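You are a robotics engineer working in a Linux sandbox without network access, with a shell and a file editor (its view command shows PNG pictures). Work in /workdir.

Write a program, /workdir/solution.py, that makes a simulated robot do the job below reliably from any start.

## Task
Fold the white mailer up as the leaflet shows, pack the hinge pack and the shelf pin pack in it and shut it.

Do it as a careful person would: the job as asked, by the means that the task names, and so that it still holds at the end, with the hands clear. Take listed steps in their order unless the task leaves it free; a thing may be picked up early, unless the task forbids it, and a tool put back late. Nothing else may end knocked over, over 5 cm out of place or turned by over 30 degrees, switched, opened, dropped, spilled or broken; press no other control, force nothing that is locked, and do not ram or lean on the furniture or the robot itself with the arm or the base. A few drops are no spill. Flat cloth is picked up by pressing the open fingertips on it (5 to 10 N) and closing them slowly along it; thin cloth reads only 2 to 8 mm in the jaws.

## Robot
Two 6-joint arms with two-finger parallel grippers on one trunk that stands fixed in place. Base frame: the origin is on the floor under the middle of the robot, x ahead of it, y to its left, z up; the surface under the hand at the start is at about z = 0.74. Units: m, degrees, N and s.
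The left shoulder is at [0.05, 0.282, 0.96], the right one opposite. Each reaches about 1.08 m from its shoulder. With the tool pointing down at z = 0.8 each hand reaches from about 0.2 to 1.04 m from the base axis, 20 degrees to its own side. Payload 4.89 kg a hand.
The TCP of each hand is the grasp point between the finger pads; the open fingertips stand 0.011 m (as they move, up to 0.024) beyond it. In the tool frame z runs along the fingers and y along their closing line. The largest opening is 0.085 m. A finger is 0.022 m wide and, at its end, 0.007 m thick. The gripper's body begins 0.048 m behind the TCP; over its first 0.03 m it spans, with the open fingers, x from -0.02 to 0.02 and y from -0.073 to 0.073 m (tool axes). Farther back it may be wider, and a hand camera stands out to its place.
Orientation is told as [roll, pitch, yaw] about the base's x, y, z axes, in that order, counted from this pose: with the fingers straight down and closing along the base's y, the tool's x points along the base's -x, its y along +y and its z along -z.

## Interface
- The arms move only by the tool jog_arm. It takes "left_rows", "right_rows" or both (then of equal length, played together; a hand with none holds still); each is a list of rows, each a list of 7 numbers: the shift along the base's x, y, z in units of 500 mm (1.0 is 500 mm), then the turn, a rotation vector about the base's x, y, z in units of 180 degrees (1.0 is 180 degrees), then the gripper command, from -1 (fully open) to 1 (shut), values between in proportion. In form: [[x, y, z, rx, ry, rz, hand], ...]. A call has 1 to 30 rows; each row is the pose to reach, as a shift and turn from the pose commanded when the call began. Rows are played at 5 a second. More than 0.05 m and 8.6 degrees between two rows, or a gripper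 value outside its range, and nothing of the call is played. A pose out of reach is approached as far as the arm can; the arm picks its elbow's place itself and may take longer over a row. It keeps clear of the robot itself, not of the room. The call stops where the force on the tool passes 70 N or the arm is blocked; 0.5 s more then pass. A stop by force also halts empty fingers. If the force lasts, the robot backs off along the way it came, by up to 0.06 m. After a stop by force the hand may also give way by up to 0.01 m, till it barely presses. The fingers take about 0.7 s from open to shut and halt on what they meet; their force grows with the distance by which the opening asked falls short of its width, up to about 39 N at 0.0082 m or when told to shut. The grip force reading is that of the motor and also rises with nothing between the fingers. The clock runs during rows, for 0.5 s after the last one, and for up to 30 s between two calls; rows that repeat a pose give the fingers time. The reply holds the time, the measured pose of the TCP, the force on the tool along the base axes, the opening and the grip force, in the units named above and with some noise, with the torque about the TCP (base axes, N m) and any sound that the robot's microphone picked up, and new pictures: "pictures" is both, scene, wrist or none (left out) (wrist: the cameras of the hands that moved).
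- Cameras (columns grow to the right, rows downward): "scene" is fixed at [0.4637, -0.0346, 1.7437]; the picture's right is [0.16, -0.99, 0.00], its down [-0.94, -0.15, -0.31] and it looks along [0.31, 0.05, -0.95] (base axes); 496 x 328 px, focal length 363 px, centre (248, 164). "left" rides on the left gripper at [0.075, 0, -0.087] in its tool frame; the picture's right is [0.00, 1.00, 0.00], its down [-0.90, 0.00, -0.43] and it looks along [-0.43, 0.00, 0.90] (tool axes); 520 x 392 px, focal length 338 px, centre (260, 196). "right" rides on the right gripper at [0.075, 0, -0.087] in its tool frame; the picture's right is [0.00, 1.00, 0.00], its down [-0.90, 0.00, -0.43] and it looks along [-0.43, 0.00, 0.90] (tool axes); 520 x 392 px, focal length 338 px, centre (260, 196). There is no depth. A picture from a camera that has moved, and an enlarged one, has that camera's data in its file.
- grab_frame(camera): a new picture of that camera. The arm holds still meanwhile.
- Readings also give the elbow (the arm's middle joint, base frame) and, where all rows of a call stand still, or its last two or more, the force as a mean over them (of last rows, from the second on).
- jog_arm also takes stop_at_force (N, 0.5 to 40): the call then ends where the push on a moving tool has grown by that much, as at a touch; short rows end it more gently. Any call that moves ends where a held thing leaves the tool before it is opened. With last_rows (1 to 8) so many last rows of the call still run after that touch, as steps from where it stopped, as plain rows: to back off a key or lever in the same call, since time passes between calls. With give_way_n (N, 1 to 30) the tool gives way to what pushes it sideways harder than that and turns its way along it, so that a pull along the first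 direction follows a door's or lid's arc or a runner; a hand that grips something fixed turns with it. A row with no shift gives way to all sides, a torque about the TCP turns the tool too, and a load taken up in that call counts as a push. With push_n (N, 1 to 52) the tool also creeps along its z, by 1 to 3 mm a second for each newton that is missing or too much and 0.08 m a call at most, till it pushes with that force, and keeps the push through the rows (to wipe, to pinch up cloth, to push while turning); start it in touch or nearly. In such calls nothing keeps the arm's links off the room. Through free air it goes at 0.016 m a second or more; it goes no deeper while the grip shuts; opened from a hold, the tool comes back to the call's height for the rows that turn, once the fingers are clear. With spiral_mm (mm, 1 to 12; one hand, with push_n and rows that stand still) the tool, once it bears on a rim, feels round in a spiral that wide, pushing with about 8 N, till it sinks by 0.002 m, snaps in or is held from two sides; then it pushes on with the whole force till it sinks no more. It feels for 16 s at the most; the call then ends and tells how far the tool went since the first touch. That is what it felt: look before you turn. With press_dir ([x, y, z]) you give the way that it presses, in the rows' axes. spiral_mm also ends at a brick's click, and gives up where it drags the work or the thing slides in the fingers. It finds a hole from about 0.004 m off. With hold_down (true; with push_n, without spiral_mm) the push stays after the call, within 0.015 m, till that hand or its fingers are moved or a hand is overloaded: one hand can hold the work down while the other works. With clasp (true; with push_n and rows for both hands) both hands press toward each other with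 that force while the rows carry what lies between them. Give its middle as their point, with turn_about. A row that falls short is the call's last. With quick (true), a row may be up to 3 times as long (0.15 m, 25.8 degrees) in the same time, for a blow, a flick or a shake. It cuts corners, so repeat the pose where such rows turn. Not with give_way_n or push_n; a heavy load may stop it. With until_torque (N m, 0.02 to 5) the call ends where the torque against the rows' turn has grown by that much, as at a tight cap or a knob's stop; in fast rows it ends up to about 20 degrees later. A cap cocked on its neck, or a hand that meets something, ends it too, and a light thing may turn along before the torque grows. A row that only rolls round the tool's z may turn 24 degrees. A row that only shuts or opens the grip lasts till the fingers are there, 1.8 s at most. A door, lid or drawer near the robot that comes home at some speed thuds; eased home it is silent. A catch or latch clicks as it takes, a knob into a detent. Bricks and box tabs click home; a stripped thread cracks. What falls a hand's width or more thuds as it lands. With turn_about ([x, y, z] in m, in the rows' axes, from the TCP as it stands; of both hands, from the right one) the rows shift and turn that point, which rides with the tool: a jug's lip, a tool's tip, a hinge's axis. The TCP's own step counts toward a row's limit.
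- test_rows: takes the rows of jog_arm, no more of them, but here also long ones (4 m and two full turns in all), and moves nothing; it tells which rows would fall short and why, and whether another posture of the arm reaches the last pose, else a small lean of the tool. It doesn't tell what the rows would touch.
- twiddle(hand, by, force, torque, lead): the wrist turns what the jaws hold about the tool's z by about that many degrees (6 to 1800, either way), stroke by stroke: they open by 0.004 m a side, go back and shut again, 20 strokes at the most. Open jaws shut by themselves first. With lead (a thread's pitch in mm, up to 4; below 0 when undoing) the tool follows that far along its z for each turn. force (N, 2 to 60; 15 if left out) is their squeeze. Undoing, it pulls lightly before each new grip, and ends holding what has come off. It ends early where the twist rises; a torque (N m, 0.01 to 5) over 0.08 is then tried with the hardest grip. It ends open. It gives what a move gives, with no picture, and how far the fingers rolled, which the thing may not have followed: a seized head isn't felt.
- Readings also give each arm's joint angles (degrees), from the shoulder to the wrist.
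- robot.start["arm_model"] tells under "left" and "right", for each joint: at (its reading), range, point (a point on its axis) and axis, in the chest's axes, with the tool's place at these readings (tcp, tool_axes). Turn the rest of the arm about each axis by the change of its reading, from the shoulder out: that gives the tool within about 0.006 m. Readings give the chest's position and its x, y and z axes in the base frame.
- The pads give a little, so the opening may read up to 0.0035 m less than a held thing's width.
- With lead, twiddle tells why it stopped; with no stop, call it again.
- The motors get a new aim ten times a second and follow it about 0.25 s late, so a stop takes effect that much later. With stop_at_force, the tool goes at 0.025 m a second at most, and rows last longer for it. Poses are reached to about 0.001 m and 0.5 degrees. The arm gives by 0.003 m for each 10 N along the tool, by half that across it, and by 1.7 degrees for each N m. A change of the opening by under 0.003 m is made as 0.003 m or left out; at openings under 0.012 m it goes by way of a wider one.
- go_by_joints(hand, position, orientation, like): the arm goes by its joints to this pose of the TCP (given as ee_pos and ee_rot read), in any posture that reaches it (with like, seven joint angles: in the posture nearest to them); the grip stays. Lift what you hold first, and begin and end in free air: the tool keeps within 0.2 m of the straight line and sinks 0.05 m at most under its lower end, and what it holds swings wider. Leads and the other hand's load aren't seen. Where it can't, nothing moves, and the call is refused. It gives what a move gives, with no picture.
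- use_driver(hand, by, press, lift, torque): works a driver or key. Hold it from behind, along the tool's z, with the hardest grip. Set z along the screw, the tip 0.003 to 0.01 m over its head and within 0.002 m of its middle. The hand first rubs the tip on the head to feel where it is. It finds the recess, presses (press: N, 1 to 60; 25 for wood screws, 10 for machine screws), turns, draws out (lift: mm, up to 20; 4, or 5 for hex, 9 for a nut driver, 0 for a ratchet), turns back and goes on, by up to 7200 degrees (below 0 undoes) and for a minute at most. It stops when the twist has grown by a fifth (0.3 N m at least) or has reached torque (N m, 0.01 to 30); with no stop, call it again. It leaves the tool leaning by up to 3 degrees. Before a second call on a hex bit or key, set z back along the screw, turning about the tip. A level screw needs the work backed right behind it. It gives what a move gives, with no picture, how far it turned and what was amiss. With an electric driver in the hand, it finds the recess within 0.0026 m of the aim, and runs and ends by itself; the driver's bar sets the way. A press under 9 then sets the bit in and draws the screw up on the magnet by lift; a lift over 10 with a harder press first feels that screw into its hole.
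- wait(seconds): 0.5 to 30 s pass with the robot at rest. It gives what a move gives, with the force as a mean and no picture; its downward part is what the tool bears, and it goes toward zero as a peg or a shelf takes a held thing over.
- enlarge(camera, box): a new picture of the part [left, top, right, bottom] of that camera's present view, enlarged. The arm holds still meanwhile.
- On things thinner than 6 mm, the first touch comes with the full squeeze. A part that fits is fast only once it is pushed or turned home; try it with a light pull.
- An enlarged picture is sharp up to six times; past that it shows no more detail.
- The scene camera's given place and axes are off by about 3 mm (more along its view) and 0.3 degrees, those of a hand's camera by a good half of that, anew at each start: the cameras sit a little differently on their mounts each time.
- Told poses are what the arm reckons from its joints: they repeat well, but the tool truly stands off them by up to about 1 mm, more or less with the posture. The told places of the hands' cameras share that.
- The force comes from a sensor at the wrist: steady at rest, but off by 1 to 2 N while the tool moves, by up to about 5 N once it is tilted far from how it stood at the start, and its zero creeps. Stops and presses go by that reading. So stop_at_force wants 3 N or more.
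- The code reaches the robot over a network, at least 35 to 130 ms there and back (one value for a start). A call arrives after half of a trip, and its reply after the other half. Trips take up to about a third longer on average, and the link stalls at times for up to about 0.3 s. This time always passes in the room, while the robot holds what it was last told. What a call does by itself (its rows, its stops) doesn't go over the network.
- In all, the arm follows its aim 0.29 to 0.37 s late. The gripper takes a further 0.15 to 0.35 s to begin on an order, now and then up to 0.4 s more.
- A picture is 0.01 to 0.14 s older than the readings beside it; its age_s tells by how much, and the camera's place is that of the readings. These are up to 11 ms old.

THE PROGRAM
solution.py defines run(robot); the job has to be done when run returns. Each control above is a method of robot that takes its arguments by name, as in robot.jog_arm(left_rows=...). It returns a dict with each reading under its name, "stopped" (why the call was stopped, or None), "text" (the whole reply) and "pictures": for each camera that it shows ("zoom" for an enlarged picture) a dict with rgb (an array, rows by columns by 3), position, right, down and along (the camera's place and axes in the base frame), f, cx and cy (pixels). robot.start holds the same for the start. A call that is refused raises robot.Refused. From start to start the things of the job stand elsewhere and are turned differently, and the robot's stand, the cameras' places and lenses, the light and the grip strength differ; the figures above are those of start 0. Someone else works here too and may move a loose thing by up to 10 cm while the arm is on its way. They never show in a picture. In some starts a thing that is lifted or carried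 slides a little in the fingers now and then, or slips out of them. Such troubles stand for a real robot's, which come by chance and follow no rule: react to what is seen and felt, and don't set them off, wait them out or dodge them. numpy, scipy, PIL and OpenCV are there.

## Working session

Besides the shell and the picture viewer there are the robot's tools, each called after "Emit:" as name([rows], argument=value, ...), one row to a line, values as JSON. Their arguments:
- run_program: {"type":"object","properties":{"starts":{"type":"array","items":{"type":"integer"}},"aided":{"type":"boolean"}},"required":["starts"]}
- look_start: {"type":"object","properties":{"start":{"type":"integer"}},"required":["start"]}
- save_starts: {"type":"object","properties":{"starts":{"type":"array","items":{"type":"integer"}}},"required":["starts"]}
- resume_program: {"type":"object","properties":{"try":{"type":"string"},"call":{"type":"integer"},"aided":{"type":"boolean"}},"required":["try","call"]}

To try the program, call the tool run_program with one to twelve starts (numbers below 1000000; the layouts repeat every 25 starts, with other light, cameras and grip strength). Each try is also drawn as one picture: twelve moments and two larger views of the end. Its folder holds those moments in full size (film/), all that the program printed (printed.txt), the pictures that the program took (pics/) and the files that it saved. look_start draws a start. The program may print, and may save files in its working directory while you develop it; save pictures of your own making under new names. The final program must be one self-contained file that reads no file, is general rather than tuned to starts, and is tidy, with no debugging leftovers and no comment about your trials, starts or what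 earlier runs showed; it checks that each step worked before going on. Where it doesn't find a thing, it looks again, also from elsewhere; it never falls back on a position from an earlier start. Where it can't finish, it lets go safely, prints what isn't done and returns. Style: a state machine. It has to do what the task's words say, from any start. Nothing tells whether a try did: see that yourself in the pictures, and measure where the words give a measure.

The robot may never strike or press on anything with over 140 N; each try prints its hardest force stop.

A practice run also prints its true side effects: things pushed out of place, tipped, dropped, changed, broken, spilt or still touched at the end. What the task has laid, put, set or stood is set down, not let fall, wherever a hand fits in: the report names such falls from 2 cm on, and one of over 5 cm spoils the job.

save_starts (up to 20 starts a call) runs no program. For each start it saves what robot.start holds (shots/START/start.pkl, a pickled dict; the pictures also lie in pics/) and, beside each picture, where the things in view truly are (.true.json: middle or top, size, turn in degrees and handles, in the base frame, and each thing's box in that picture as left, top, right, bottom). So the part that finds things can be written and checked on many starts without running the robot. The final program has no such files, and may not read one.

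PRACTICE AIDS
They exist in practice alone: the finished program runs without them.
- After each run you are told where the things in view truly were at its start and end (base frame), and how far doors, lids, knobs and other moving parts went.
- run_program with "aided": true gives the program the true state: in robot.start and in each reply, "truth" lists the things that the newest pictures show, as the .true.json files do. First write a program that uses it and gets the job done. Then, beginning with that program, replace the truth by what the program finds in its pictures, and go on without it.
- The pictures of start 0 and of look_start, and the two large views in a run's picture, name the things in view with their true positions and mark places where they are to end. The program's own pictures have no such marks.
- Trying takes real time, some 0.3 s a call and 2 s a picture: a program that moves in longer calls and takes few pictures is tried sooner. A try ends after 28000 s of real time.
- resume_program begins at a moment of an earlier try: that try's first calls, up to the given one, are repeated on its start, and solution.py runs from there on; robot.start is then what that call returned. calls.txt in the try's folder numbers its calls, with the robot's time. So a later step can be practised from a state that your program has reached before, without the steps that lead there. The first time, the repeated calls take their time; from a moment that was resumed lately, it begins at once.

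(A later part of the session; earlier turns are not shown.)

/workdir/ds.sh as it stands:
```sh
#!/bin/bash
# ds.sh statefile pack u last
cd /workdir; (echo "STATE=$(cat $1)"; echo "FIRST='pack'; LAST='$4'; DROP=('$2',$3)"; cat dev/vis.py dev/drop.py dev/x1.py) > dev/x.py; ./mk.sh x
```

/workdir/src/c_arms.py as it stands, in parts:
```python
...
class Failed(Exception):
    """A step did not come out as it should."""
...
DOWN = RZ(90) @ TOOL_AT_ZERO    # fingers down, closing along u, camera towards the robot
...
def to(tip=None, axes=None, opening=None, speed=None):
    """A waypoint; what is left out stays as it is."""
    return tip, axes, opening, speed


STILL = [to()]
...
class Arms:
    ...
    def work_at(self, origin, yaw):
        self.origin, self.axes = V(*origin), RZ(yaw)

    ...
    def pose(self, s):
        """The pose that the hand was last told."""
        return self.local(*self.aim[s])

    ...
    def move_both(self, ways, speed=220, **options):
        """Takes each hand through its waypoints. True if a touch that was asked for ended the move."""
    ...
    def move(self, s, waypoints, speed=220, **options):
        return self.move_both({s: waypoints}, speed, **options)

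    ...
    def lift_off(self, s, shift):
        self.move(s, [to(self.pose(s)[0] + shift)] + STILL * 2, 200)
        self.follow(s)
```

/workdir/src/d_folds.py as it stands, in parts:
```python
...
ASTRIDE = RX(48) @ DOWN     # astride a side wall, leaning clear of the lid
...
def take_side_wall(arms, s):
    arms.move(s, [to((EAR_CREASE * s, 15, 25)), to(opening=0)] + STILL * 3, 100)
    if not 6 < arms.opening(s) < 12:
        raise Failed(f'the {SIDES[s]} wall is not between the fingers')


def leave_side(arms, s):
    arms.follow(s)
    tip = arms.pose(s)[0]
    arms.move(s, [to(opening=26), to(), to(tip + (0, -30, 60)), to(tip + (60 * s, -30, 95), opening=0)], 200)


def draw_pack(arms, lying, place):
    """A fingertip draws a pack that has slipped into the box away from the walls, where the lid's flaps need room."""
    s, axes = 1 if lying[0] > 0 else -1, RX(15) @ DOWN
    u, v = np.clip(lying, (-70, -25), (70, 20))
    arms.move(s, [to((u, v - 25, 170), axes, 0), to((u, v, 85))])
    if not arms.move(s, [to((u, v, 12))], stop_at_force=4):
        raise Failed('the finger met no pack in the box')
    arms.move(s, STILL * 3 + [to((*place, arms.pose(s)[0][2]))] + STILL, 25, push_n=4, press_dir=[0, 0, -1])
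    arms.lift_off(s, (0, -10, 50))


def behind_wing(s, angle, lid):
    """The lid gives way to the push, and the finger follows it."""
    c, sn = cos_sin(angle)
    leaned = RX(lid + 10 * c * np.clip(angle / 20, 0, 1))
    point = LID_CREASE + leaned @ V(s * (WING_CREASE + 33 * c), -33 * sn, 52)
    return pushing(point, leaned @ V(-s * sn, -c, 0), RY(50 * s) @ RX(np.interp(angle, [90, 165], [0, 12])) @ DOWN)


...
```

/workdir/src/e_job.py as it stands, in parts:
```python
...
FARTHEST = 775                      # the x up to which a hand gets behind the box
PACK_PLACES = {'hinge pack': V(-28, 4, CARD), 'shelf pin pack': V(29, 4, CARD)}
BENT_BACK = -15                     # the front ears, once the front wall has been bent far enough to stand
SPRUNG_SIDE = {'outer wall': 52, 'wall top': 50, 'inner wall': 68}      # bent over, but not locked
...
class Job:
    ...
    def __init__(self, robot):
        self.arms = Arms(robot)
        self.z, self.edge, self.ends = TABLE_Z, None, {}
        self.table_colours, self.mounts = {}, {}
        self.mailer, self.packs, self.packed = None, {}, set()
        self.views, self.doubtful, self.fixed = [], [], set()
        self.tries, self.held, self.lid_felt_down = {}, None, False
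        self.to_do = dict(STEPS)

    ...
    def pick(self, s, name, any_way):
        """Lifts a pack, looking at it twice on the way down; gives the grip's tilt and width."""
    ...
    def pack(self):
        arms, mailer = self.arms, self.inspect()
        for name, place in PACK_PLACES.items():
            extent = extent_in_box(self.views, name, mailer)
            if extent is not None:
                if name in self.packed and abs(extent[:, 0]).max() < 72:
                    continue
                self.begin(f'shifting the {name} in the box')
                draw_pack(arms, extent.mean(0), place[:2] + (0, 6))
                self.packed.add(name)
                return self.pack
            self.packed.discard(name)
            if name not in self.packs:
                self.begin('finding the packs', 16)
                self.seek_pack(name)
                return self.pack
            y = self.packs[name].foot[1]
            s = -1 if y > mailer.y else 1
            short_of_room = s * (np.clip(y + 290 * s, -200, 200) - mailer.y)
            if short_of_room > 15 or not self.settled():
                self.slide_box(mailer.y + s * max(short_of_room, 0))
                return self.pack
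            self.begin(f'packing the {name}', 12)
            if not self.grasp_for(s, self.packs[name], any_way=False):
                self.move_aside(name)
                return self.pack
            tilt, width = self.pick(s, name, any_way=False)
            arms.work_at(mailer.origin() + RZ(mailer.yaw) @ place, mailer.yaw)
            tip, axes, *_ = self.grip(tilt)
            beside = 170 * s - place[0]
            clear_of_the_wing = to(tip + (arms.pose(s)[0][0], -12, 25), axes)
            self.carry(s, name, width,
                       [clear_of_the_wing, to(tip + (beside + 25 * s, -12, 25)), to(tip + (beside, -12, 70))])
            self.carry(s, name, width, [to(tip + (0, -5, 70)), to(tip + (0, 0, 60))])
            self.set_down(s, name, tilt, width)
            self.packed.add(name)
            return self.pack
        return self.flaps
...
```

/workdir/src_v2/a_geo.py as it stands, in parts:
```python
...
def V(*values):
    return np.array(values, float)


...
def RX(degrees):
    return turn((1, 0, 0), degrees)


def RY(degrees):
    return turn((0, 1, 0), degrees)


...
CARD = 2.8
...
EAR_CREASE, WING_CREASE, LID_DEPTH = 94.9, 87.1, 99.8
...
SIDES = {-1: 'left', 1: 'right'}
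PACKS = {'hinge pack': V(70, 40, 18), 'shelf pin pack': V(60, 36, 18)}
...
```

```bash
cd /workdir && cat src/c_arms.py && cat src/a_geo.py && cat dev/drop.py dev/x1.py
```

```text
# ---------------------------------------------------------------- moving

class Failed(Exception):
    """A step did not come out as it should."""


class OutOfReach(Failed):
    """A hand did not get to its place."""


class GivenUp(Exception):
    """The job cannot be finished."""


TOOL_AT_ZERO = np.diag([-1.0, 1.0, -1.0])
DOWN = RZ(90) @ TOOL_AT_ZERO    # fingers down, closing along u, camera towards the robot
CAMERA_PLACE = V(75, 0, -111)   # in the tool's axes, from the shut fingertips
WIDE = 85


def to(tip=None, axes=None, opening=None, speed=None):
    """A waypoint; what is left out stays as it is."""
    return tip, axes, opening, speed


STILL = [to()]


def tip_length(opening):
    """How far the fingertips stand beyond the TCP."""
    return 24 - 53.8 * (0.9962 - np.sqrt(1 - (opening / 114.3 - 0.087) ** 2))


def leaning(tilt, towards, roll=0):
    """The hand with its wrist tilted towards a direction (0 is +u, 90 is +v)."""
    return RZ(towards + 90) @ RX(tilt) @ RZ(roll - towards - 90) @ DOWN


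def bulk(axes, direction=V(0, 0, 1)):
    """How far the corners of the shut fingertips stand out from their middle in a direction."""
    return 11 * abs(direction @ axes[:, 0]) + 6.5 * abs(direction @ axes[:, 1])


def pushing(point, normal, axes, outward=None, overlap=0):
    """The shut fingertips against a panel's back at a point, to push it along its normal.

    Where the fingers lie across the panel's border, outward leads to it and overlap is its distance.
    """
    shank = -axes[:, 2]
    across_border = overlap * max(0, normal @ shank) / max(shank @ outward, 0.3) if overlap else 0
    return to(point - normal * (bulk(axes, normal) + across_border + CARD / 2), axes, 0)


def looking(eye, target, roll=0):
    """The pose that puts the camera at eye, with the target in the part of its picture that the fingers leave free."""
    gaze = (V(*target) - eye) / np.linalg.norm(V(*target) - eye)
    x = np.cross(RZ(roll) @ DOWN[:, 1], gaze)
    x /= np.linalg.norm(x)
    axes = np.column_stack([x, np.cross(gaze, x), gaze]) @ RY(13.5)
    return to(eye - axes @ CAMERA_PLACE, axes, 0)


def gripper_shape(opening, whole):
    """Convex parts round the fingers (or the whole gripper), in the tool's axes from the fingertips."""
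    def slab(half_width, outline):
        return V(*[(x, y, -back) for x in (-half_width, half_width) for y, back in outline])

    h = opening / 2
    finger = [(h - 2, -2), (h + 9, -2), (h + 16, 38), (h - 2, 42)]
    links = [(h, 40), (h + 16, 37), (h + 34, 48), (66 + h / 4, 85), (40, 110), (0, 100)]
    parts = [slab(width, [(s * y, back) for y, back in outline])
             for s in SIDES for width, outline in ((13.5, finger), (18, links))]
    if whole:
        parts += [slab(48, [(-48, 90), (48, 90), (-60, 330), (60, 330)]),
                  slab(32, [(-26, 90), (26, 90), (-26, 145), (26, 145)]) + (70, 0, 0)]
    return parts


class Arms:
    """Both arms, moved along waypoints in a work frame. A hand is -1 (left) or 1 (right)."""

    def __init__(self, robot):
        self.robot, self.reply = robot, robot.start
        self.origin, self.axes = V(0, 0, TABLE_Z), RZ(-90)
        self.aim = {s: (*self.measured(s), self.opening(s)) for s in SIDES}
        self.clicks = 0

    def call(self, control, **arguments):
        try:
            reply = getattr(self.robot, control)(**arguments)
        except self.robot.Refused as refusal:
            raise Failed(f'the robot refused a call: {refusal}')
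        if 'left_ee_pos' in reply:
            self.reply = reply
        self.clicks += 'click' in str(reply.get('heard'))
        return reply

    def work_at(self, origin, yaw):
        self.origin, self.axes = V(*origin), RZ(yaw)

    def measured(self, s):
        turned = Rotation.from_euler('xyz', self.reply[SIDES[s] + '_ee_rot'], degrees=True).as_matrix()
        return 1000 * V(*self.reply[SIDES[s] + '_ee_pos']), turned @ TOOL_AT_ZERO

    def opening(self, s):
        return 1000 * self.reply[SIDES[s] + '_gripper_width']

    def local(self, tcp, axes, opening):
        return (tcp + axes[:, 2] * tip_length(opening) - self.origin) @ self.axes, self.axes.T @ axes, opening

    def tip(self, s):
        """Where the fingertips are."""
        return self.local(*self.measured(s), self.opening(s))[0]

    def pose(self, s):
        """The pose that the hand was last told."""
        return self.local(*self.aim[s])

    def follow(self, s):
        """Takes the pose that the hand has as the one it was told."""
        self.aim[s] = (*self.measured(s), self.aim[s][2])

    def grippers(self, camera):
        """The grippers' parts as that camera may see them, in the base frame."""
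        parts = []
        for s, side in SIDES.items():
            tcp, axes = self.measured(s)
            tip = tcp + axes[:, 2] * tip_length(self.opening(s))
            parts += [tip + part @ axes.T for part in gripper_shape(self.opening(s), side != camera)]
        return parts

    def path(self, s, waypoints, speed, turn_rate=40):
        """The poses of the TCP in the base frame, five to a second."""
        poses, now = [], self.pose(s)
        for *goal, own_speed in waypoints:
            tip, axes, opening = now
            now = [old if new is None else new for old, new in zip(now, goal)]
            shift, swing = V(*now[0]) - tip, Rotation.from_matrix(now[1] @ axes.T).as_rotvec()
            seconds = max((np.linalg.norm(shift) + 24 * np.linalg.norm(swing)) / (own_speed or speed),
                          np.degrees(np.linalg.norm(swing)) / turn_rate, abs(now[2] - opening) / 125)
            count = max(1, int(np.ceil(5 * seconds - 1e-6)))
            for t in np.arange(1, count + 1) / count:
                turned = self.axes @ Rotation.from_rotvec(swing * t).as_matrix() @ axes
                width = opening + (now[2] - opening) * t
                poses.append((self.origin + self.axes @ (tip + shift * t) - turned[:, 2] * tip_length(width),
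                              turned, width))
            now[0] = V(*now[0])
        return poses

    def rows(self, s, poses):
        tcp, axes, _ = self.aim[s]
        return [[*map(float, (place - tcp) / 500),
                 *map(float, Rotation.from_matrix(turned @ axes.T).as_rotvec() / np.pi),
                 float(np.clip(1 - 2 * opening / WIDE, -1, 1))] for place, turned, opening in poses]

    def move_both(self, ways, speed=220, **options):
        """Takes each hand through its waypoints. True if a touch that was asked for ended the move."""
        paths = {s: self.path(s, way, speed) for s, way in ways.items()}
        length = max(map(len, paths.values()))
        paths = {s: path + path[-1:] * (length - len(path)) for s, path in paths.items()}
        done = 0
        while done < length:
            end = min(length, done + 30)
            while end > done + 1 and any(Rotation.from_matrix(pose[1] @ self.aim[s][1].T).magnitude() > 2.9
                                         for s in paths for pose in paths[s][done:end]):
                end -= 1
            rows = {SIDES[s] + '_rows': self.rows(s, paths[s][done:end]) for s in paths}
            stopped = self.call('jog_arm', **rows, **options)['stopped']
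            slid_off = bool(stopped) and 'left the tool' in stopped
            if slid_off:
                row = re.search(r'row (\d+)', stopped)
                end = min(end, done + max(1, int(row.group(1)))) if row else end
            short = [s for s in paths if np.linalg.norm(self.measured(s)[0] - paths[s][end - 1][0]) > 22]
            for s in paths:
                self.aim[s] = paths[s][end - 1]
                if stopped or short or 'push_n' in options:
                    self.follow(s)
            if short and not stopped and 'push_n' not in options:
                raise OutOfReach('a hand did not get to its place')
            if stopped and not slid_off:
                if 'stop_at_force' in options:
                    return True
                raise Failed(f'a move was stopped: {stopped}')
            done = max(done + 1, end - 1) if slid_off else end
        return False

    def move(self, s, waypoints, speed=220, **options):
        return self.move_both({s: waypoints}, speed, **options)

    def reaches(self, s, waypoints):
        reply = self.call('test_rows', **{SIDES[s] + '_rows': self.rows(s, self.path(s, waypoints, 5000, 5000))})
        return 'fall short' not in reply['text']

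    def wait(self, seconds):
        self.call('wait', seconds=seconds)

    def hold_down(self, s, u, v, axes):
        """Presses the card on the table, and keeps pressing while the other hand works."""
        self.move(s, [to((u, v, CARD + bulk(axes) + 3), axes, 0)], 120)
        self.move(s, STILL * 5, push_n=22, hold_down=True, press_dir=[0, 0, -1])
        if abs(self.tip(s)[2] - bulk(axes) - CARD) > 6:
            raise Failed('the mailer is not under the hand')

    def lift_off(self, s, shift):
        self.move(s, [to(self.pose(s)[0] + shift)] + STILL * 2, 200)
        self.follow(s)


"""Folds the white mailer as its leaflet shows, packs both packs into it and shuts it.

Lengths are in mm, angles in degrees. The mailer's own frame has its origin under the
middle of the base, u to the right, v towards the lid and z up. A hand's pose is
(fingertips, axes, opening) in that frame.
"""
import re
from contextlib import suppress

import cv2
import numpy as np
from scipy.optimize import least_squares
from scipy.spatial.distance import cdist
from scipy.spatial.transform import Rotation


# ---------------------------------------------------------------- geometry

def V(*values):
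    return np.array(values, float)


def turn(axis, degrees):
    axis = np.asarray(axis, float)
    return Rotation.from_rotvec(axis / np.linalg.norm(axis) * np.radians(degrees)).as_matrix()


def RX(degrees):
    return turn((1, 0, 0), degrees)


def RY(degrees):
    return turn((0, 1, 0), degrees)


def RZ(degrees):
    return turn((0, 0, 1), degrees)


def cos_sin(degrees):
    return np.cos(np.radians(degrees)), np.sin(np.radians(degrees))


def wrap(degrees, period=360):
    return (degrees + period / 2) % period - period / 2


def inside(points, polygon):
    """Which of the points (n x 2) lie in the polygon."""
    a = np.asarray(polygon, float)
    b = np.roll(a, -1, 0)
    x, y = points[:, :1], points[:, 1:2]
    rise = np.where(b[:, 1] == a[:, 1], 1e-9, b[:, 1] - a[:, 1])
    crossed = ((a[:, 1] > y) != (b[:, 1] > y)) & (x < a[:, 0] + (y - a[:, 1]) * (b[:, 0] - a[:, 0]) / rise)
    return crossed.sum(1) % 2 == 1


# ---------------------------------------------------------------- the things

TABLE_Z = 740.0
CARD = 2.8
SPRINGS_BACK_TO = 0.6                   # the part of a fold that stays
HALF_WIDTH, HALF_DEPTH = 98.3, 51.5     # from the middle of the base to its creases
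EAR_CREASE, WING_CREASE, LID_DEPTH = 94.9, 87.1, 99.8
LID_CREASE = V(0, HALF_DEPTH, 54.2)     # once the back wall stands
BLANK_MIDDLE, BLANK_RADIUS = V(0, 45, 0), 230
SIDES = {-1: 'left', 1: 'right'}
PACKS = {'hinge pack': V(70, 40, 18), 'shelf pin pack': V(60, 36, 18)}


def make_panels():
    """name -> (parent, point on the crease, direction away from it, outline on the flat blank)"""
    def mirrored(half):
        return half + [(-u, v) for u, v in half[::-1] if u]

    panels = {
        'base': (None, None, None, mirrored([(98.3, -51.5), (98.3, 51.5)])),
        'front wall': ('base', (0, -51.5), (0, -1), mirrored(
            [(0, -93.6), (5.5, -95.2), (9.5, -99.1), (11, -104.6), (96, -104.6), (96, -51.5)])),
        'back wall': ('base', (0, 51.5), (0, 1), mirrored([(96, 51.5), (96, 105)])),
        'lid': ('back wall', (0, 104.3), (0, 1), mirrored([(88.1, 104.3), (88.1, 205.1)])),
        'tuck flap': ('lid', (0, 204.1), (0, 1), mirrored(
            [(82.8, 204.1), (82.8, 230), (81.1, 238.4), (76.4, 245.6), (69.2, 250.3), (60.8, 252)]))}
    ear = [(94.9, 55), (138.7, 55), (142.7, 59), (142.7, 86.8), (117.7, 101.3), (94.9, 103)]
    for s, side in SIDES.items():
        for name, parent, crease, outline in (
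                ('front ear', 'front wall', 94.9, [(u, -v) for u, v in ear]),
                ('back ear', 'back wall', 94.9, ear),
                ('outer wall', 'base', 98.3, [(98.3, -53.2), (152.6, -53.2), (152.6, 53.2), (98.3, 53.2)]),
                ('wall top', f'{side} outer wall', 151.3,
                 [(151.3, -49.2), (158.1, -48.9), (158.1, 48.9), (151.3, 49.2)]),
                ('inner wall', f'{side} wall top', 158.1,
                 [(158.1, -48.9), (209.7, -45.9), (209.7, -10), (212.7, -8), (212.7, 8), (209.7, 10),
                  (209.7, 45.9), (158.1, 48.9)]),
                ('lid wing', 'lid', 87.1,
                 [(87.1, 107.7), (96, 109), (103, 112.5), (110, 118), (117, 127), (124, 137), (131.3, 150),
                  (131.3, 182.7), (87.1, 197.7)])):
            panels[f'{side} {name}'] = (parent, (s * crease, 0), (s, 0), [(s * u, v) for u, v in outline])
    return panels


def make_rim(panels):
    """Points along the panels' borders: panel number, place, outward normal, and whether the border is a cut."""
    number, places, normals = [], [], []
    for i, (_, _, _, outline) in enumerate(panels.values()):
        for a, b in zip(V(*outline), np.roll(outline, -1, 0)):
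            length = np.linalg.norm(b - a)
            count = int(length / 5)
            normal = V(b[1] - a[1], a[0] - b[0]) / length
            if inside(((a + b) / 2 + normal * 0.5)[None], outline)[0]:
                normal = -normal
            for k in range(count):
                number.append(i)
                places.append(a + (b - a) * (k + 0.5) / count)
                normals.append(normal)
    places, normals = np.array(places), np.array(normals)
    joined = np.any([inside(places + 0.6 * normals, panel[3]) for panel in panels.values()], 0)
    return np.array(number), places, np.c_[normals, np.zeros(len(normals))], ~joined


PANELS = make_panels()
RIM_PANEL, RIM_PLACE, RIM_NORMAL, RIM_CUT = make_rim(PANELS)


class Mailer:
    """Where the mailer lies and how far each of its creases is folded."""

    def __init__(self, x, y, yaw, z=TABLE_Z, angles=None):
        self.x, self.y, self.yaw, self.z = x, y, yaw, z
        self.angles = dict(angles or {})

    def origin(self):
        return V(self.x, self.y, self.z)

    def get(self, name):
        return self.angles.get(name, 0.0) if name in PANELS else getattr(self, name)

    def changed(self, values):
        other = Mailer(self.x, self.y, self.yaw, self.z, self.angles)
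        for name, value in values.items():
            if name in PANELS:
                other.angles[name] = value
            else:
                setattr(other, name, value)
        return other

    def placed(self):
        """For each panel, the turn and the shift from the flat blank into the base frame."""
        place = {'base': (RZ(self.yaw), self.origin())}
        for name, (parent, point, away, _) in PANELS.items():
            if parent:
                fold, crease = turn((away[1], -away[0], 0), self.get(name)), V(*point, CARD / 2)
                axes, shift = place[parent]
                place[name] = (axes @ fold, axes @ (crease - fold @ crease) + shift)
        return np.array([p[0] for p in place.values()]), np.array([p[1] for p in place.values()])


_carry=Job.carry; DONE=[]
def _c(self,s,name,width,waypoints):
    if name==DROP[0] and not DONE and len(waypoints)==2:
        DONE.append(1); tip=waypoints[0][0]+(s*DROP[1]-PACK_PLACES[name][0],-3,0)
        self.arms.move(s,[to(tip)]+STILL*2,150); self.arms.move(s,[to(opening=width+20)]+STILL*4); self.arms.move(s,[to(opening=0)]+STILL*2)
    return _carry(self,s,name,width,waypoints)
Job.carry=_c
_ext=extent_in_box
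def extent_in_box(views,name,mailer):
    a=_ext(views,name,mailer); t=TRUTH.get(name)
    if t: log('AREA',name,None if a is None else a.ravel(),(1000*V(*t['centre'])-mailer.origin())@RZ(mailer.yaw),round(wrap(t['yaw']-mailer.yaw,180)),t.get('tilt'))
    return a
def run(robot):
    job=Job(robot); restore(job,STATE); arms=job.arms
    job.survey=getattr(job,FIRST)
    if LAST: setattr(job,LAST,None)
    try: job.work()
    except GivenUp as e: print('GIVEN UP',e); job.stand_clear()
```

```bash
cd /workdir && cat src/b_vision.py
```

```text
# ---------------------------------------------------------------- seeing

class View:
    """A picture with its camera's place; the pixels that show a gripper are marked as hidden."""

    def __init__(self, camera, picture, grippers=(), table_colour=None):
        self.camera = camera
        self.rgb = picture['rgb'].astype(np.float32)
        self.told_eye = 1000 * V(*picture['position'])
        self.told_axes = V(picture['right'], picture['down'], picture['along'])
        self.f, self.centre = picture['f'], V(picture['cx'], picture['cy']) - 0.5
        self.remount(np.zeros(6))
        self.hidden = np.zeros(self.rgb.shape[:2], np.float32)
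        for corners in grippers:
            if ((corners - self.eye) @ self.axes[2]).max() > 25:
                cv2.fillConvexPoly(self.hidden, cv2.convexHull(self.project(corners).astype(np.int32)), 1)
        self.table_colour = self.measure_table_colour() if table_colour is None else table_colour
        red, _, blue = self.table_colour
        # Nil on the table, in its shadows and on the card's brown cut edges; positive on white card.
        pale = cv2.GaussianBlur(self.rgb[..., 2] - blue / red * self.rgb[..., 0], (0, 0), 0.7)
        light, broad_light = (cv2.GaussianBlur(self.rgb[..., 0], (0, 0), blur) for blur in (1, 2))
        self.white = np.float32(np.clip(pale / (light + 25) * 9 - 0.6, 0, 1) * (light > 0.45 * red))
        pale = np.maximum(pale, 0) / (broad_light + 0.5 * red)
        self.pale = np.float32(pale / max(0.15, np.percentile(pale[self.hidden == 0], 95)))

    def remount(self, error):
        """Corrects the camera's place by a shift (mm) and a turn (degrees) in its own axes."""
        self.eye = self.told_eye + error[:3] @ self.told_axes
        self.axes = Rotation.from_rotvec(np.radians(error[3:])).as_matrix() @ self.told_axes

    def project(self, points):
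        d = (points - self.eye) @ self.axes.T
        return self.centre + self.f * d[..., :2] / np.maximum(d[..., 2:], 10)

    def rays(self, pixels):
        return np.concatenate([(pixels - self.centre) / self.f, np.ones_like(pixels[..., :1])], -1) @ self.axes

    def on_plane(self, pixels, z):
        rays = self.rays(pixels)
        return self.eye + rays * (z - self.eye[2]) / np.minimum(rays[..., 2:], -1e-3)

    def sample(self, image, pixels, outside=0.0):
        grid = pixels.astype(np.float32).reshape(-1, pixels.shape[-2], 2)
        values = cv2.remap(image, grid, None, cv2.INTER_LINEAR, borderValue=(outside,) * 3)
        return values.reshape(pixels.shape[:-1] + image.shape[2:])

    def shows(self, pixels):
        return self.sample(self.hidden, pixels, 1.0) < 0.1

    def from_above(self, xs, ys, z):
        """The pixels under a grid of places on a level plane."""
        x, y = np.meshgrid(xs, ys, indexing='ij')
        return self.project(np.stack([x, y, np.full(x.shape, z)], -1))

    def measure_table_colour(self):
        """The colour of the warm-toned part of the surface in front of the robot."""
        pixels = self.from_above(np.arange(700, 1000, 6), np.arange(-420, 420, 6), TABLE_Z)
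        colours = self.sample(self.rgb, pixels)[self.shows(pixels)] + 1
        if len(colours) < 200:
            colours = self.rgb.reshape(-1, 3) + 1
        colours = colours[colours[:, 0] > 0.4 * np.median(colours[:, 0])]
        warmth = np.log(colours[:, 0] / colours[:, 2])
        return np.median(colours[warmth > np.percentile(warmth, 85) - 0.15], 0)


class Rim:
    """The borders of the mailer's white faces that a view must show as a step from pale to not pale."""

    def __init__(self, view, mailer):
        self.view = view
        axes, shifts = mailer.placed()
        eyes = np.einsum('kji,kj->ki', axes, view.eye - shifts)
        self.panel, self.normal = RIM_PANEL, RIM_NORMAL
        self.flat = np.c_[RIM_PLACE, CARD * (eyes[RIM_PANEL, 2] > CARD / 2)]
        pixels, across = self.project(mailer)
        gaze = eyes[RIM_PANEL] - self.flat
        distance = np.linalg.norm(gaze, axis=1)
        facing, on_cut = abs(gaze[:, 2]) / distance > 0.17, (gaze * RIM_NORMAL).sum(1) / distance
        unhidden = self.depth(pixels, axes, eyes) > distance - 1
        free_behind = np.all([np.isinf(self.depth(pixels + k * across, axes, eyes)) for k in (3, 6)], 0)
        cut_shows = RIM_CUT & (on_cut * CARD * view.f / distance > 1.2)
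        keep = (unhidden & (facing & free_behind | cut_shows)
                & view.shows(pixels - 4 * across) & view.shows(pixels + 4 * across))
        self.panel, self.normal, self.flat = RIM_PANEL[keep], RIM_NORMAL[keep], self.flat[keep]
        self.facing, self.outline = facing[keep], (facing & free_behind)[keep]

    def depth(self, pixels, axes, eyes):
        """How far the nearest panel is along each pixel's ray."""
        rays = self.view.rays(pixels)
        rays /= np.linalg.norm(rays, axis=1, keepdims=True)
        nearest = np.full(len(rays), np.inf)
        for panel, panel_axes, eye in zip(PANELS.values(), axes, eyes):
            local = rays @ panel_axes
            t = (CARD / 2 - eye[2]) / (local[:, 2] + 1e-9)
            hit = (t > 0) & inside(eye[:2] + local[:, :2] * t[:, None], panel[3])
            nearest[hit] = np.minimum(nearest[hit], t[hit])
        return nearest

    def points(self, placed, offset=0.0):
        axes, shifts = placed
        return np.einsum('kij,kj->ki', axes[self.panel], self.flat + offset) + shifts[self.panel]

    def project(self, mailer):
        """Each border point's pixel, and the direction in the picture that leads off its face."""
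        placed = mailer.placed()
        pixels, along, out = (self.view.project(self.points(placed, offset))
                              for offset in (0.0, np.cross(self.normal, (0, 0, 1)), self.normal))
        across = (along - pixels)[:, ::-1] * (1, -1)
        across *= np.sign((across * (out - pixels)).sum(1, keepdims=True))
        return pixels, across / (np.linalg.norm(across, axis=1, keepdims=True) + 1e-9)

    def match(self, mailer, reach):
        """The step next to each border point, within reach pixels: its pixel, direction and strength (0 to 1)."""
        pixels, across = self.project(mailer)
        if not len(pixels):
            return pixels, across, np.zeros(0)
        offsets = np.arange(-reach - 1.5, reach + 1.6, 0.5)
        lines = pixels[:, None] + offsets[:, None] * across[:, None]
        aside = across[:, None, ::-1] * (1, -1)
        profile = np.mean([self.view.sample(self.view.pale, lines + k * aside) for k in (-2, -1, 0, 1, 2)], 0)
        step = 7 * (profile[:, :-4] - profile[:, 4:]) * self.view.shows(lines[:, 2:-2])
        before, here, after, offsets = step[:, :-2], step[:, 1:-1], step[:, 2:], offsets[3:-3]
        peaks = np.where((here >= before) & (here > after), np.clip(here, 0, 1), 0)
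        best = np.arange(len(step)), np.argmax(peaks * (1 - 0.5 * abs(offsets) / reach), 1)
        bend = np.minimum(before[best] - 2 * here[best] + after[best], -1e-6)
        shift = offsets[best[1]] + 0.5 * np.clip((before[best] - after[best]) / (2 * bend), -1, 1)
        return pixels + shift[:, None] * across, across, np.clip(peaks[best] * 2 - 0.3, 0, 1)


def share_seen(views, mailer):
    """Which part of the border points that face a camera do show in its picture."""
    rims = [Rim(view, mailer) for view in views]
    strengths = np.concatenate([rim.match(mailer, 2)[2][rim.facing] for rim in rims])
    return strengths.sum() / max(len(strengths), 70)


def surplus(views, mailer, reach=2):
    """By how much the border points that show outweigh those that are missing; points that coincide count as one."""
    total = 0
    for view in views:
        pixels, _, strength = Rim(view, mailer).match(mailer, reach)
        crowd = (cdist(pixels, pixels) < 3 * view.f / np.linalg.norm(view.eye - mailer.origin())).sum(1)
        total += np.sum((strength - 0.6) / crowd)
    return total


def fit_mailer(views, mailer, spreads, reaches=(12, 8, 4, 2), mounts=None):
    """Fits the numbers named in spreads, each held near its given value by its spread.

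    With mounts (camera -> error), the errors of the cameras' places are fitted as well.
    """
    names, cameras = list(spreads), list(mounts or ())
    given = V(*map(mailer.get, names), *[0] * 6 * len(cameras))
    spread = V(*spreads.values(), *[1.5, 1.5, 2.5, 0.2, 0.2, 0.2] * len(cameras))

    def apply(values):
        for camera, error in zip(cameras, values[len(names):].reshape(-1, 6)):
            mounts[camera] = error
        for view in views:
            if view.camera in cameras:
                view.remount(mounts[view.camera])
        return mailer.changed(dict(zip(names, values)))

    def misses(values):
        placed = apply(values).placed()
        return np.concatenate([((rim.view.project(rim.points(placed)) - found) * across).sum(1)
                               for rim, (found, across, _) in zip(rims, matches)])

    values = given.copy()
    for reach in np.repeat(reaches, 2):
        now = apply(values)
        rims = [Rim(view, now) for view in views]
        matches = [rim.match(now, reach) for rim in rims]
        strength = np.concatenate([match[2] * rim.facing for rim, match in zip(rims, matches)])
        first = misses(values)
        slopes = np.array([misses(values + step) - first for step in 0.01 * np.eye(len(values))]).T / 0.01
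        change = np.zeros(len(values))
        for scale in reach * V(1, 0.6, 0.4, 0.3, 0.3):
            weight = 0.5 * strength / (1 + ((first + slopes @ change) / scale) ** 2) ** 2
            change = np.linalg.solve(slopes.T * weight @ slopes + np.diag(spread ** -2),
                                     (given - values) / spread ** 2 - slopes.T @ (weight * first))
        values += change
    return apply(values)


def search_mailer(views, mailer, span, yaw_span, step, count=4):
    """The places within span of the given one where the outline best parts white from not white."""
    shifts = np.stack(np.meshgrid(*[np.arange(-span, span + 1, step)] * 2, [0]), -1).reshape(-1, 3)
    yaws = np.arange(-yaw_span, yaw_span + 1, step / 2)
    scores = np.zeros((len(yaws), len(shifts)))
    for view in views:
        rim = Rim(view, mailer)
        for sign in (-1, 1) if rim.outline.any() else ():
            points = rim.points(mailer.placed(), sign * step * rim.normal)[rim.outline][::2] - mailer.origin()
            white = np.where(view.hidden > 0, 0.5, view.white).astype(np.float32)
            for i, yaw in enumerate(yaws):
                pixels = view.project(mailer.origin() + shifts[:, None] + points @ RZ(yaw).T)
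                scores[i] -= sign * view.sample(white, pixels, 0.5).sum(1)
    found = []
    for _ in range(count):
        i, j = np.unravel_index(np.argmax(scores), scores.shape)
        found.append(mailer.changed({'x': mailer.x + shifts[j, 0], 'y': mailer.y + shifts[j, 1],
                                     'yaw': wrap(mailer.yaw + yaws[i])}))
        scores[np.ix_(abs(wrap(yaws - yaws[i])) < 1.2 * step,
                      np.linalg.norm(shifts - shifts[j], axis=1) < 2.2 * step)] = -np.inf
    return found


def straight_steps(view, pixels, width):
    """For each row of a grid of pixels that leads off the table, how strong a change of colour runs along it."""
    tone = np.log(view.sample(view.rgb, pixels) + 6)
    tone = np.dstack([tone[..., 1], 2 * (tone[..., 1] - tone[..., 0]), tone[..., 1] - tone[..., 2]])
    shown, bare = view.shows(pixels), view.sample(view.white, pixels) < 0.9
    steps = np.zeros(len(pixels))
    for row in range(width, len(pixels) - width):
        usable = shown[row - width:row + width + 1].all(0) & bare[row - width:row - width // 2].all(0)
        if usable.sum() > 0.2 * len(usable):
            change = tone[row + 1:row + width + 1, usable].mean(0) - tone[row - width:row, usable].mean(0)
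            steps[row] = np.linalg.norm(np.median(change, 0))
    return steps


def find_table_edge(view, z, nearest=420, farthest=800):
    """The x of the table top's near edge, or None."""
    xs = np.arange(farthest, nearest, -1.0)
    steps = straight_steps(view, view.from_above(xs, np.arange(-480, 480, 4.0), z), 8)
    row = np.argmax(steps)
    near = slice(max(row - 4, 0), row + 5)
    return np.average(xs[near], weights=steps[near] ** 4) if steps[row] > 0.12 else None


def find_table_end(view, z, edge, s):
    """How far the table top is seen to reach to the side s."""
    ys = np.arange(300, 700, 3.0)
    pixels = view.from_above(np.arange(edge + 20, edge + 300, 4.0), -s * ys, z).swapaxes(0, 1)
    ends = (straight_steps(view, pixels, 3) > 0.12) | (view.shows(pixels).mean(1) < 0.2)
    return ys[np.argmax(ends)] if ends.any() else ys[-1]


class Pack:
    """A pack lying on a level surface; size is its length, width and height as it lies."""

    def __init__(self, name, size, x, y, yaw, z):
        self.name, self.size, self.yaw = name, size, yaw
        self.foot = V(x, y, z)

    def corners(self):
        unit = V(*[(a, b, c) for a in (-0.5, 0.5) for b in (-0.5, 0.5) for c in (0, 1)])
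        return self.foot + unit * self.size @ RZ(self.yaw).T


def find_spots(view, z, wanted, count=6):
    """The wanted places on the table that look most like a small thing lying there."""
    xs, ys = np.arange(400, 1200, 4.0), np.arange(-700, 700, 4.0)
    pixels = view.from_above(xs, ys, z + 12)
    tone = np.log((view.sample(view.rgb, pixels) + 10) / (view.table_colour + 10))
    tone = np.uint8(np.clip(128 + 60 * np.dstack([tone[..., 1], 2 * (tone[..., 0] - tone[..., 2])]), 0, 255))
    around = np.dstack([cv2.medianBlur(np.ascontiguousarray(tone[..., k]), 41) for k in (0, 1)])
    contrast = np.minimum(np.linalg.norm(tone.astype(float) - around, axis=2), 30) * view.shows(pixels)
    x, y = np.meshgrid(xs, ys, indexing='ij')
    score = (cv2.GaussianBlur(contrast, (0, 0), 3) - cv2.GaussianBlur(contrast, (0, 0), 12)) * wanted(x, y)
    spots = []
    for _ in range(count):
        best = np.unravel_index(np.argmax(score), score.shape)
        spots.append(V(x[best], y[best], z + 12))
        score[np.hypot(x - x[best], y - y[best]) < 55] = -np.inf
    return spots


def pack_colour(view, name):
    """How much of the pack's colour each pixel has (1 is just enough): orange for hinges, teal for shelf pins."""
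    tone = np.log((cv2.GaussianBlur(view.rgb, (0, 0), 0.6) + 12) / (view.table_colour + 12))
    red, green, blue = tone.transpose(2, 0, 1)
    if name == 'hinge pack':
        amount = (2 * red - green - blue) / 0.27 * (red > -1.2)
    else:
        amount = (green - red) / 0.36 * (blue - green < 0.5) * (green > -1.3)
    return amount * (view.hidden == 0)


def pack_patches(view, name, scale):
    """The pixels of each patch of the pack's colour, with the white label that it frames; scale is pixels per mm.

    The card's cut edges are orange too, so each patch comes a second time, trimmed of thin lines.
    """
    amount = pack_colour(view, name)
    gap, line = (np.ones((2 * int(radius * scale) + 3,) * 2, np.uint8) for radius in (3, 1.5))
    count, patches = cv2.connectedComponents(cv2.dilate(np.uint8(amount > 1), gap))
    _, labels, sizes, _ = cv2.connectedComponentsWithStats(np.uint8((view.white > 0.7) & (view.hidden == 0)))
    small = np.flatnonzero(sizes[:, cv2.CC_STAT_AREA] < 3000 * scale ** 2)
    for number in np.flatnonzero(np.bincount(patches[amount > 1.5], minlength=count) > 60 * scale ** 2):
        patch = patches == number
        framed = np.isin(labels, np.intersect1d(labels[patch], small))
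        whole = np.uint8(patch & (amount > 1) | framed)
        solid = cv2.morphologyEx(cv2.morphologyEx(whole, cv2.MORPH_CLOSE, line), cv2.MORPH_OPEN, line)
        for trimmed, mask in enumerate((whole, solid)):
            if mask.sum() > 1:
                yield np.argwhere(mask)[:, ::-1].astype(float), trimmed


def find_pack(view, name, z, wanted):
    """The pack, if its outline fits round a patch of its colour at a wanted place; else None."""
    size = PACKS[name]
    scale = view.f / np.linalg.norm(view.on_plane(view.centre * (1, 0.7), z) - view.eye)
    directions = V(*[cos_sin(angle) for angle in range(0, 360, 10)]).T
    best, least_miss = None, 4.0
    for pixels, trimmed in pack_patches(view, name, scale):
        x, y, _ = view.on_plane((pixels.min(0) + pixels.max(0)) / 2, z + size[2] / 2)
        if not wanted(x, y):
            continue
        extent = np.sort(pixels @ directions, 0)[-2] + 0.5
        for lying, doubt in ((size, 0), (size[[0, 2, 1]], 1)):
            def misses(place):
                return ((view.project(Pack(name, lying, *place, z).corners()) @ directions).max(0) - extent) / scale

            for yaw in (0, 60, 120):
                fit = least_squares(misses, (x, y, yaw), loss='soft_l1', max_nfev=25)
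                miss = np.mean(abs(fit.fun)) + doubt + trimmed
                if miss < least_miss:
                    best, least_miss = Pack(name, lying, *fit.x, z), miss
    return best


def extent_in_box(views, name, mailer):
    """The least and the greatest (u, v) of a pack whose colour shows through the mouth of the open box; else None."""
    mouth = np.stack(np.meshgrid(np.arange(-84, 85, 2), np.arange(-44, 45, 2), [LID_CREASE[2]]), -1).reshape(-1, 3)
    places = []
    for view in views:
        pixels = view.project(mailer.origin() + mouth @ RZ(mailer.yaw).T)
        tone = np.log(view.sample(view.rgb, pixels) + 12)
        red, green, blue = (tone - np.median(tone, 0)).T
        shows = (red - blue > 0.55) & (blue < -0.2) if name == 'hinge pack' else (green - red > 0.22) & (red < -0.1)
        if shows.sum() > 25:
            places += [view.on_plane(pixels[shows], mailer.z + CARD + PACKS[name][2] / 2) - mailer.origin()]
    return np.percentile(np.vstack(places) @ RZ(mailer.yaw), (1, 99), 0)[:, :2] if places else None


def recognise(views, mailer, doubtful, fixed, least_share=0.7):
    """The mailer as the views show it, or None. Doubtful creases may be at any angle; fixed ones are as given."""
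    place = {'x': 15, 'y': 15, 'yaw': 5}
    if len(views) == 1:
        place['z'] = 4      # takes up that camera's error along its view
    folds = {name: 4 for name in mailer.angles if name not in fixed}

    def refine(guess, unknown=doubtful):
        guess = fit_mailer(views, guess, place, (12, 6))
        for name in unknown:
            angles = range(-90 if name.endswith('ear') else -20, 101 if guess.get(name) > 10 else 16, 5)
            options = [guess.changed({name: angle}) for angle in (guess.get(name), *angles)]
            scores = V(*[surplus(views, option, 3) for option in options])
            scores[0] += 4
            guess = options[np.argmax(scores)]
        return fit_mailer(views, guess, {**place, **folds}, (6, 3, 2))

    def share(guess):
        return share_seen(views, guess)

    def merit(guess):
        """A close call goes to the folds that were expected."""
        return surplus(views, guess) + 3 * (guess is found[0])

    found = [refine(mailer)]
    if doubtful:
        found.append(refine(mailer.changed({name: SPRINGS_BACK_TO * mailer.get(name) for name in doubtful})))
    if max(map(share, found)) < 0.9:
        found += map(refine, search_mailer(views, mailer, 40, 12, 8, 2))
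    if max(map(share, found)) < 0.8:
        found += map(refine, search_mailer(views, mailer, 120, 40 if mailer.angles else 180, 10))
    best = max(found, key=merit)
    if share(best) < 0.88:
        best = max(best, refine(best, folds), key=merit)
    return best.changed({'z': mailer.z}) if share(best) > least_share else None
```

```bash
cd /workdir && python3 - <<'E'
import re
p='src/d_folds.py'; s=open(p).read()
a=s.index('def draw_pack'); b=s.index('def behind_wing')
s=s[:a]+'''def draw_pack(arms, s, lying):
    """A fingertip draws a pack that has slipped into the box away from wall s, where the lid's flaps need room."""
    u, v = np.clip(lying, (-66, -25), (66, 20))
    axes = RY(8 * s) @ RX(15) @ DOWN
    arms.move_both({s: [to((u + 40 * s, v - 25, 170), axes, 0)], -s: [to((-EAR_CREASE * s, -40, 100), ASTRIDE, 26)]})
    take_side_wall(arms, -s)
    arms.move(s, [to((u, v - 5, 85))])
    if not arms.move(s, [to((u, v, 12))], stop_at_force=4):
        raise Failed('the finger met no pack in the box')
    arms.move(s, STILL * 3 + [to((PACK_PLACE[0] * s, 10, arms.pose(s)[0][2]))] + STILL, 25,
              push_n=4, press_dir=[0, 0, -1])
    arms.lift_off(s, (0, -10, 60))
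    leave_side(arms, -s)


'''+s[b:]
open(p,'w').write(s)
p='src/a_geo.py'; s=open(p).read()
s=s.replace("""PACKS = {'hinge pack': V(70, 40, 18), 'shelf pin pack': V(60, 36, 18)}
""","""PACKS = {'hinge pack': V(70, 40, 18), 'shelf pin pack': V(60, 36, 18)}
PACK_PLACE = V(28.5, 4, CARD)           # in the box; the other pack's place mirrors it
""")
open(p,'w').write(s)
p='src/e_job.py'; s=open(p).read()
s=s.replace("PACK_PLACES = {'hinge pack': V(-28, 4, CARD), 'shelf pin pack': V(29, 4, CARD)}\n","")
s=s.replace("self.mailer, self.packs, self.packed = None, {}, set()","self.mailer, self.packs, self.packed = None, {}, {}")
s=s.replace("""        for name, place in PACK_PLACES.items():
""","""        for name, half in zip(PACKS, SIDES):
""")
s=s.replace("""                draw_pack(arms, extent.mean(0), place[:2] + (0, 6))
                self.packed.add(name)
                return self.pack
            self.packed.discard(name)
""","""                half = 1 if extent[:, 0].mean() > 0 else -1
                draw_pack(arms, half, extent.mean(0))
                self.packed[name] = half
                return self.pack
            self.packed.pop(name, None)
""")
s=s.replace("""            tilt, width = self.pick(s, name, any_way=False)
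            arms.work_at(mailer""","""            tilt, width = self.pick(s, name, any_way=False)
            half = -half if half in self.packed.values() else half
            place = PACK_PLACE * (half, 1, 1)
            arms.work_at(mailer""")
s=s.replace("""            self.packed.add(name)
""","""            self.packed[name] = half
""")
open(p,'w').write(s)
p='dev/drop.py'; s=open(p).read()
s=s.replace("tip=waypoints[0][0]+(s*DROP[1]-PACK_PLACES[name][0],-3,0)","tip=waypoints[0][0]+(DROP[1]-(-28.5 if name=='hinge pack' else 28.5),-3,0)")
open(p,'w').write(s)
E
grep -n "packed" dev/vis.py dev/overlay.py; cat runs/074_start1031/state154.txt | head -c 1500; grep -n "def restore" -A14 dev/vis.py dev/overlay.py
```

```text
dev/overlay.py:79:      mailer=m and (float(m.x),float(m.y),float(m.yaw),float(m.z),{k:float(v) for k,v in m.angles.items()}),packs={k:(L(p.size),*L(p.foot[:2]),float(p.yaw),float(p.foot[2])) for k,p in j.packs.items()},packed=sorted(j.packed),fixed=sorted(j.fixed))
dev/overlay.py:82:    j.mailer=Mailer(*d['mailer']); j.packs={k:Pack(k,V(*p[0]),*p[1:]) for k,p in d['packs'].items()}; j.packed=set(d['packed']); j.fixed=set(d['fixed'])
{'edge': 552.8916635825776, 'ends': {-1: 699.0, 1: 495.0}, 'colours': {'scene': [205.685546875, 167.3349609375, 128.3515625], 'left': [153.771484375, 132.8486328125, 102.228515625], 'right': [226.46875, 195.03515625, 152.90625]}, 'mounts': {'left': [-1.4845553363832955, 1.1263919545719956, 0.16880217195378494, 0.022910696731242994, 0.04367402501752541, -0.05172725813838547], 'right': [-0.007673901177379491, 1.0866487349127616, 1.4763250249301558, -0.13732200798564825, 0.1022437762803087, -0.011547887387712742]}, 'mailer': (656.687868078644, -2.9795820879328376, -92.07744536854531, 740.0, {'back wall': 90.0, 'lid': 0.7158895785754145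, 'front wall': 90.0, 'left front ear': 90.0, 'right front ear': 90.0, 'right back ear': 90.0, 'left back ear': 90.0, 'right outer wall': 90.0, 'right wall top': 90.0, 'right inner wall': 90.0, 'left outer wall': 90.0, 'left wall top': 90.0, 'left inner wall': 90.0}), 'packs': {'hinge pack': ([70.0, 40.0, 18.0], 677.7181801407302, 370.42125297263897, 71.93716644341258, 740.0), 'shelf pin pack': ([60.0, 36.0, 18.0], 661.204621063963, -384.03297097109737, -0.6376429541255391, 740.0)}, 'packed': [], 'fixed': ['back wall', 'front wall', 'left back ear', 'left front ear', 'left inner wall', 'left outer wall', 'left wall top', 'right back ear', 'right front ear', 'right inner wall', 'right outer wall', 'right wall top']}dev/overlay.py:80:def restore(j,d):
dev/overlay.py-81-    JOB[0]=j; j.edge=d['edge']; j.ends=d['ends']; j.table_colours={k:np.float32(v) for k,v in d['colours'].items()}; j.mounts={k:V(*v) for k,v in d['mounts'].items()}
dev/overlay.py-82-    j.mailer=Mailer(*d['mailer']); j.packs={k:Pack(k,V(*p[0]),*p[1:]) for k,p in d['packs'].items()}; j.packed=set(d['packed']); j.fixed=set(d['fixed'])
```

```bash
cd /workdir && sed -i "s/packed=sorted(j.packed)/packed=dict(j.packed)/; s/j.packed=set(d\['packed'\])/j.packed=dict(d['packed'])/" dev/overlay.py && ./ds.sh runs/074_start1031/state154.txt 'hinge pack' -68 '' && echo ok
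```

```text
ok
```

Emit:
resume_program(try="074_start1031", call=154, aided=true)

```text
start 1031: the program ran to its end; ended at 571 s after 103 calls; force stops 0; side effects: hinge pack was dropped, not set down; hinge pack was let fall 7 cm into its place; picture: runs/078_start1031/film.png
truly, at the start (base frame, m): white mailer middle [0.799, 0.161, 0.741], turned -156.0 degrees; hinge pack middle [0.676, 0.368, 0.749], turned -108.0 degrees; white mailer inside top [0.801, 0.158, 0.743], turned -156.0 degrees; shelf pin pack middle [0.802, -0.16, 0.749], turned -2.0 degrees; white mailer right lid wing middle [0.764, -0.023, 0.741], turned to 0.0 degrees (shut 90.0, open 0.0); white mailer front wall middle [0.768, 0.233, 0.741], turned to 0.0 degrees (shut 90.0, open 0.0); white mailer right front ear middle [0.661, 0.185, 0.741], turned to -0.0 degrees (shut 90.0, open 0.0); white mailer right back ear middle [0.722, 0.044, 0.741], turned to 0.0 degrees (shut 90.0, open 0.0); white mailer left front ear middle [0.876, 0.278, 0.741], turned to -0.0 degrees (shut 90.0, open 0.0); white mailer right inner wall middle [0.631, 0.088, 0.741], turned to 0.0 degrees (shut 90.0, open 0.0); white mailer right wall top middle [0.657, 0.099, 0.741], turned to -0.0 degrees (shut 90.0, open 0.0); white mailer right outer wall middle [0.685, 0.111, 0.741], turned to -0.0 degrees (shut 90.0, open 0.0); white mailer tuck flap middle [0.89, -0.047, 0.741], turned to -0.0 degrees (shut 90.0, open 0.0); white mailer lid middle [0.861, 0.02, 0.741], turned to -0.0 degrees (shut 90.0, open 0.0); white mailer left outer wall middle [0.914, 0.211, 0.741], turned to -0.0 degrees (shut 90.0, open 0.0); white mailer left wall top middle [0.941, 0.223, 0.741],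 turned to -0.0 degrees (shut 90.0, open 0.0)
truly, at the end (base frame, m): white mailer middle [0.641, -0.003, 0.741], turned -95.0 degrees; white mailer right wall top middle [0.634, -0.098, 0.795], turned to 90.0 degrees (shut 90.0, open 0.0); white mailer lid middle [0.642, -0.003, 0.792], turned to 91.3 degrees (shut 90.0, open 0.0); white mailer right lid wing middle [0.635, -0.088, 0.773], turned to 96.1 degrees (shut 90.0, open 0.0); white mailer right inner wall middle [0.634, -0.094, 0.769], turned to 89.3 degrees (shut 90.0, open 0.0); white mailer right outer wall middle [0.634, -0.101, 0.768], turned to 89.5 degrees (shut 90.0, open 0.0); white mailer left wall top middle [0.649, 0.092, 0.794], turned to 92.2 degrees (shut 90.0, open 0.0); white mailer front wall middle [0.59, 0.001, 0.768], turned to 89.1 degrees (shut 90.0, open 0.0); white mailer tuck flap middle [0.593, 0.001, 0.767], turned to 88.2 degrees (shut 90.0, open 0.0); white mailer left front ear middle [0.619, 0.094, 0.767], turned to 89.4 degrees (shut 90.0, open 0.0); white mailer back wall middle [0.692, -0.007, 0.768], turned to 91.4 degrees (shut 90.0, open 0.0); white mailer left lid wing middle [0.649, 0.082, 0.773], turned to 95.7 degrees (shut 90.0, open 0.0); white mailer left inner wall middle [0.649, 0.088, 0.769], turned to 87.0 degrees (shut 90.0, open 0.0); white mailer left outer wall middle [0.649, 0.095, 0.768], turned to 89.5 degrees (shut 90.0, open 0.0)
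truly, parts that move: white mailer right lid wing turns from 90 (shut) to 0 (open) degrees: 0 at the start, 0 to 164.4 on the way, 96.1 at the end; white mailer front wall turns from 90 (shut) to 0 (open) degrees: 0 at the start, 0 to 90.1 on the way, 89.1 at the end; white mailer right front ear turns from 90 (shut) to 0 (open) degrees: -0 at the start, -0 to -0 on the way, -0 at the end; white mailer right back ear turns from 90 (shut) to 0 (open) degrees: 0 at the start, 0 to 0 on the way, 0 at the end; white mailer left front ear turns from 90 (shut) to 0 (open) degrees: -0 at the start, -0 to 89.4 on the way, 89.4 at the end; white mailer right inner wall turns from 90 (shut) to 0 (open) degrees: 0 at the start, 0 to 89.3 on the way, 89.3 at the end; white mailer right wall top turns from 90 (shut) to 0 (open) degrees: -0 at the start, -0 to 92 on the way, 90 at the end; white mailer right outer wall turns from 90 (shut) to 0 (open) degrees: -0 at the start, -0 to 89.7 on the way, 89.5 at the end
In "pack", the hinge pack is not between the fingers.
```

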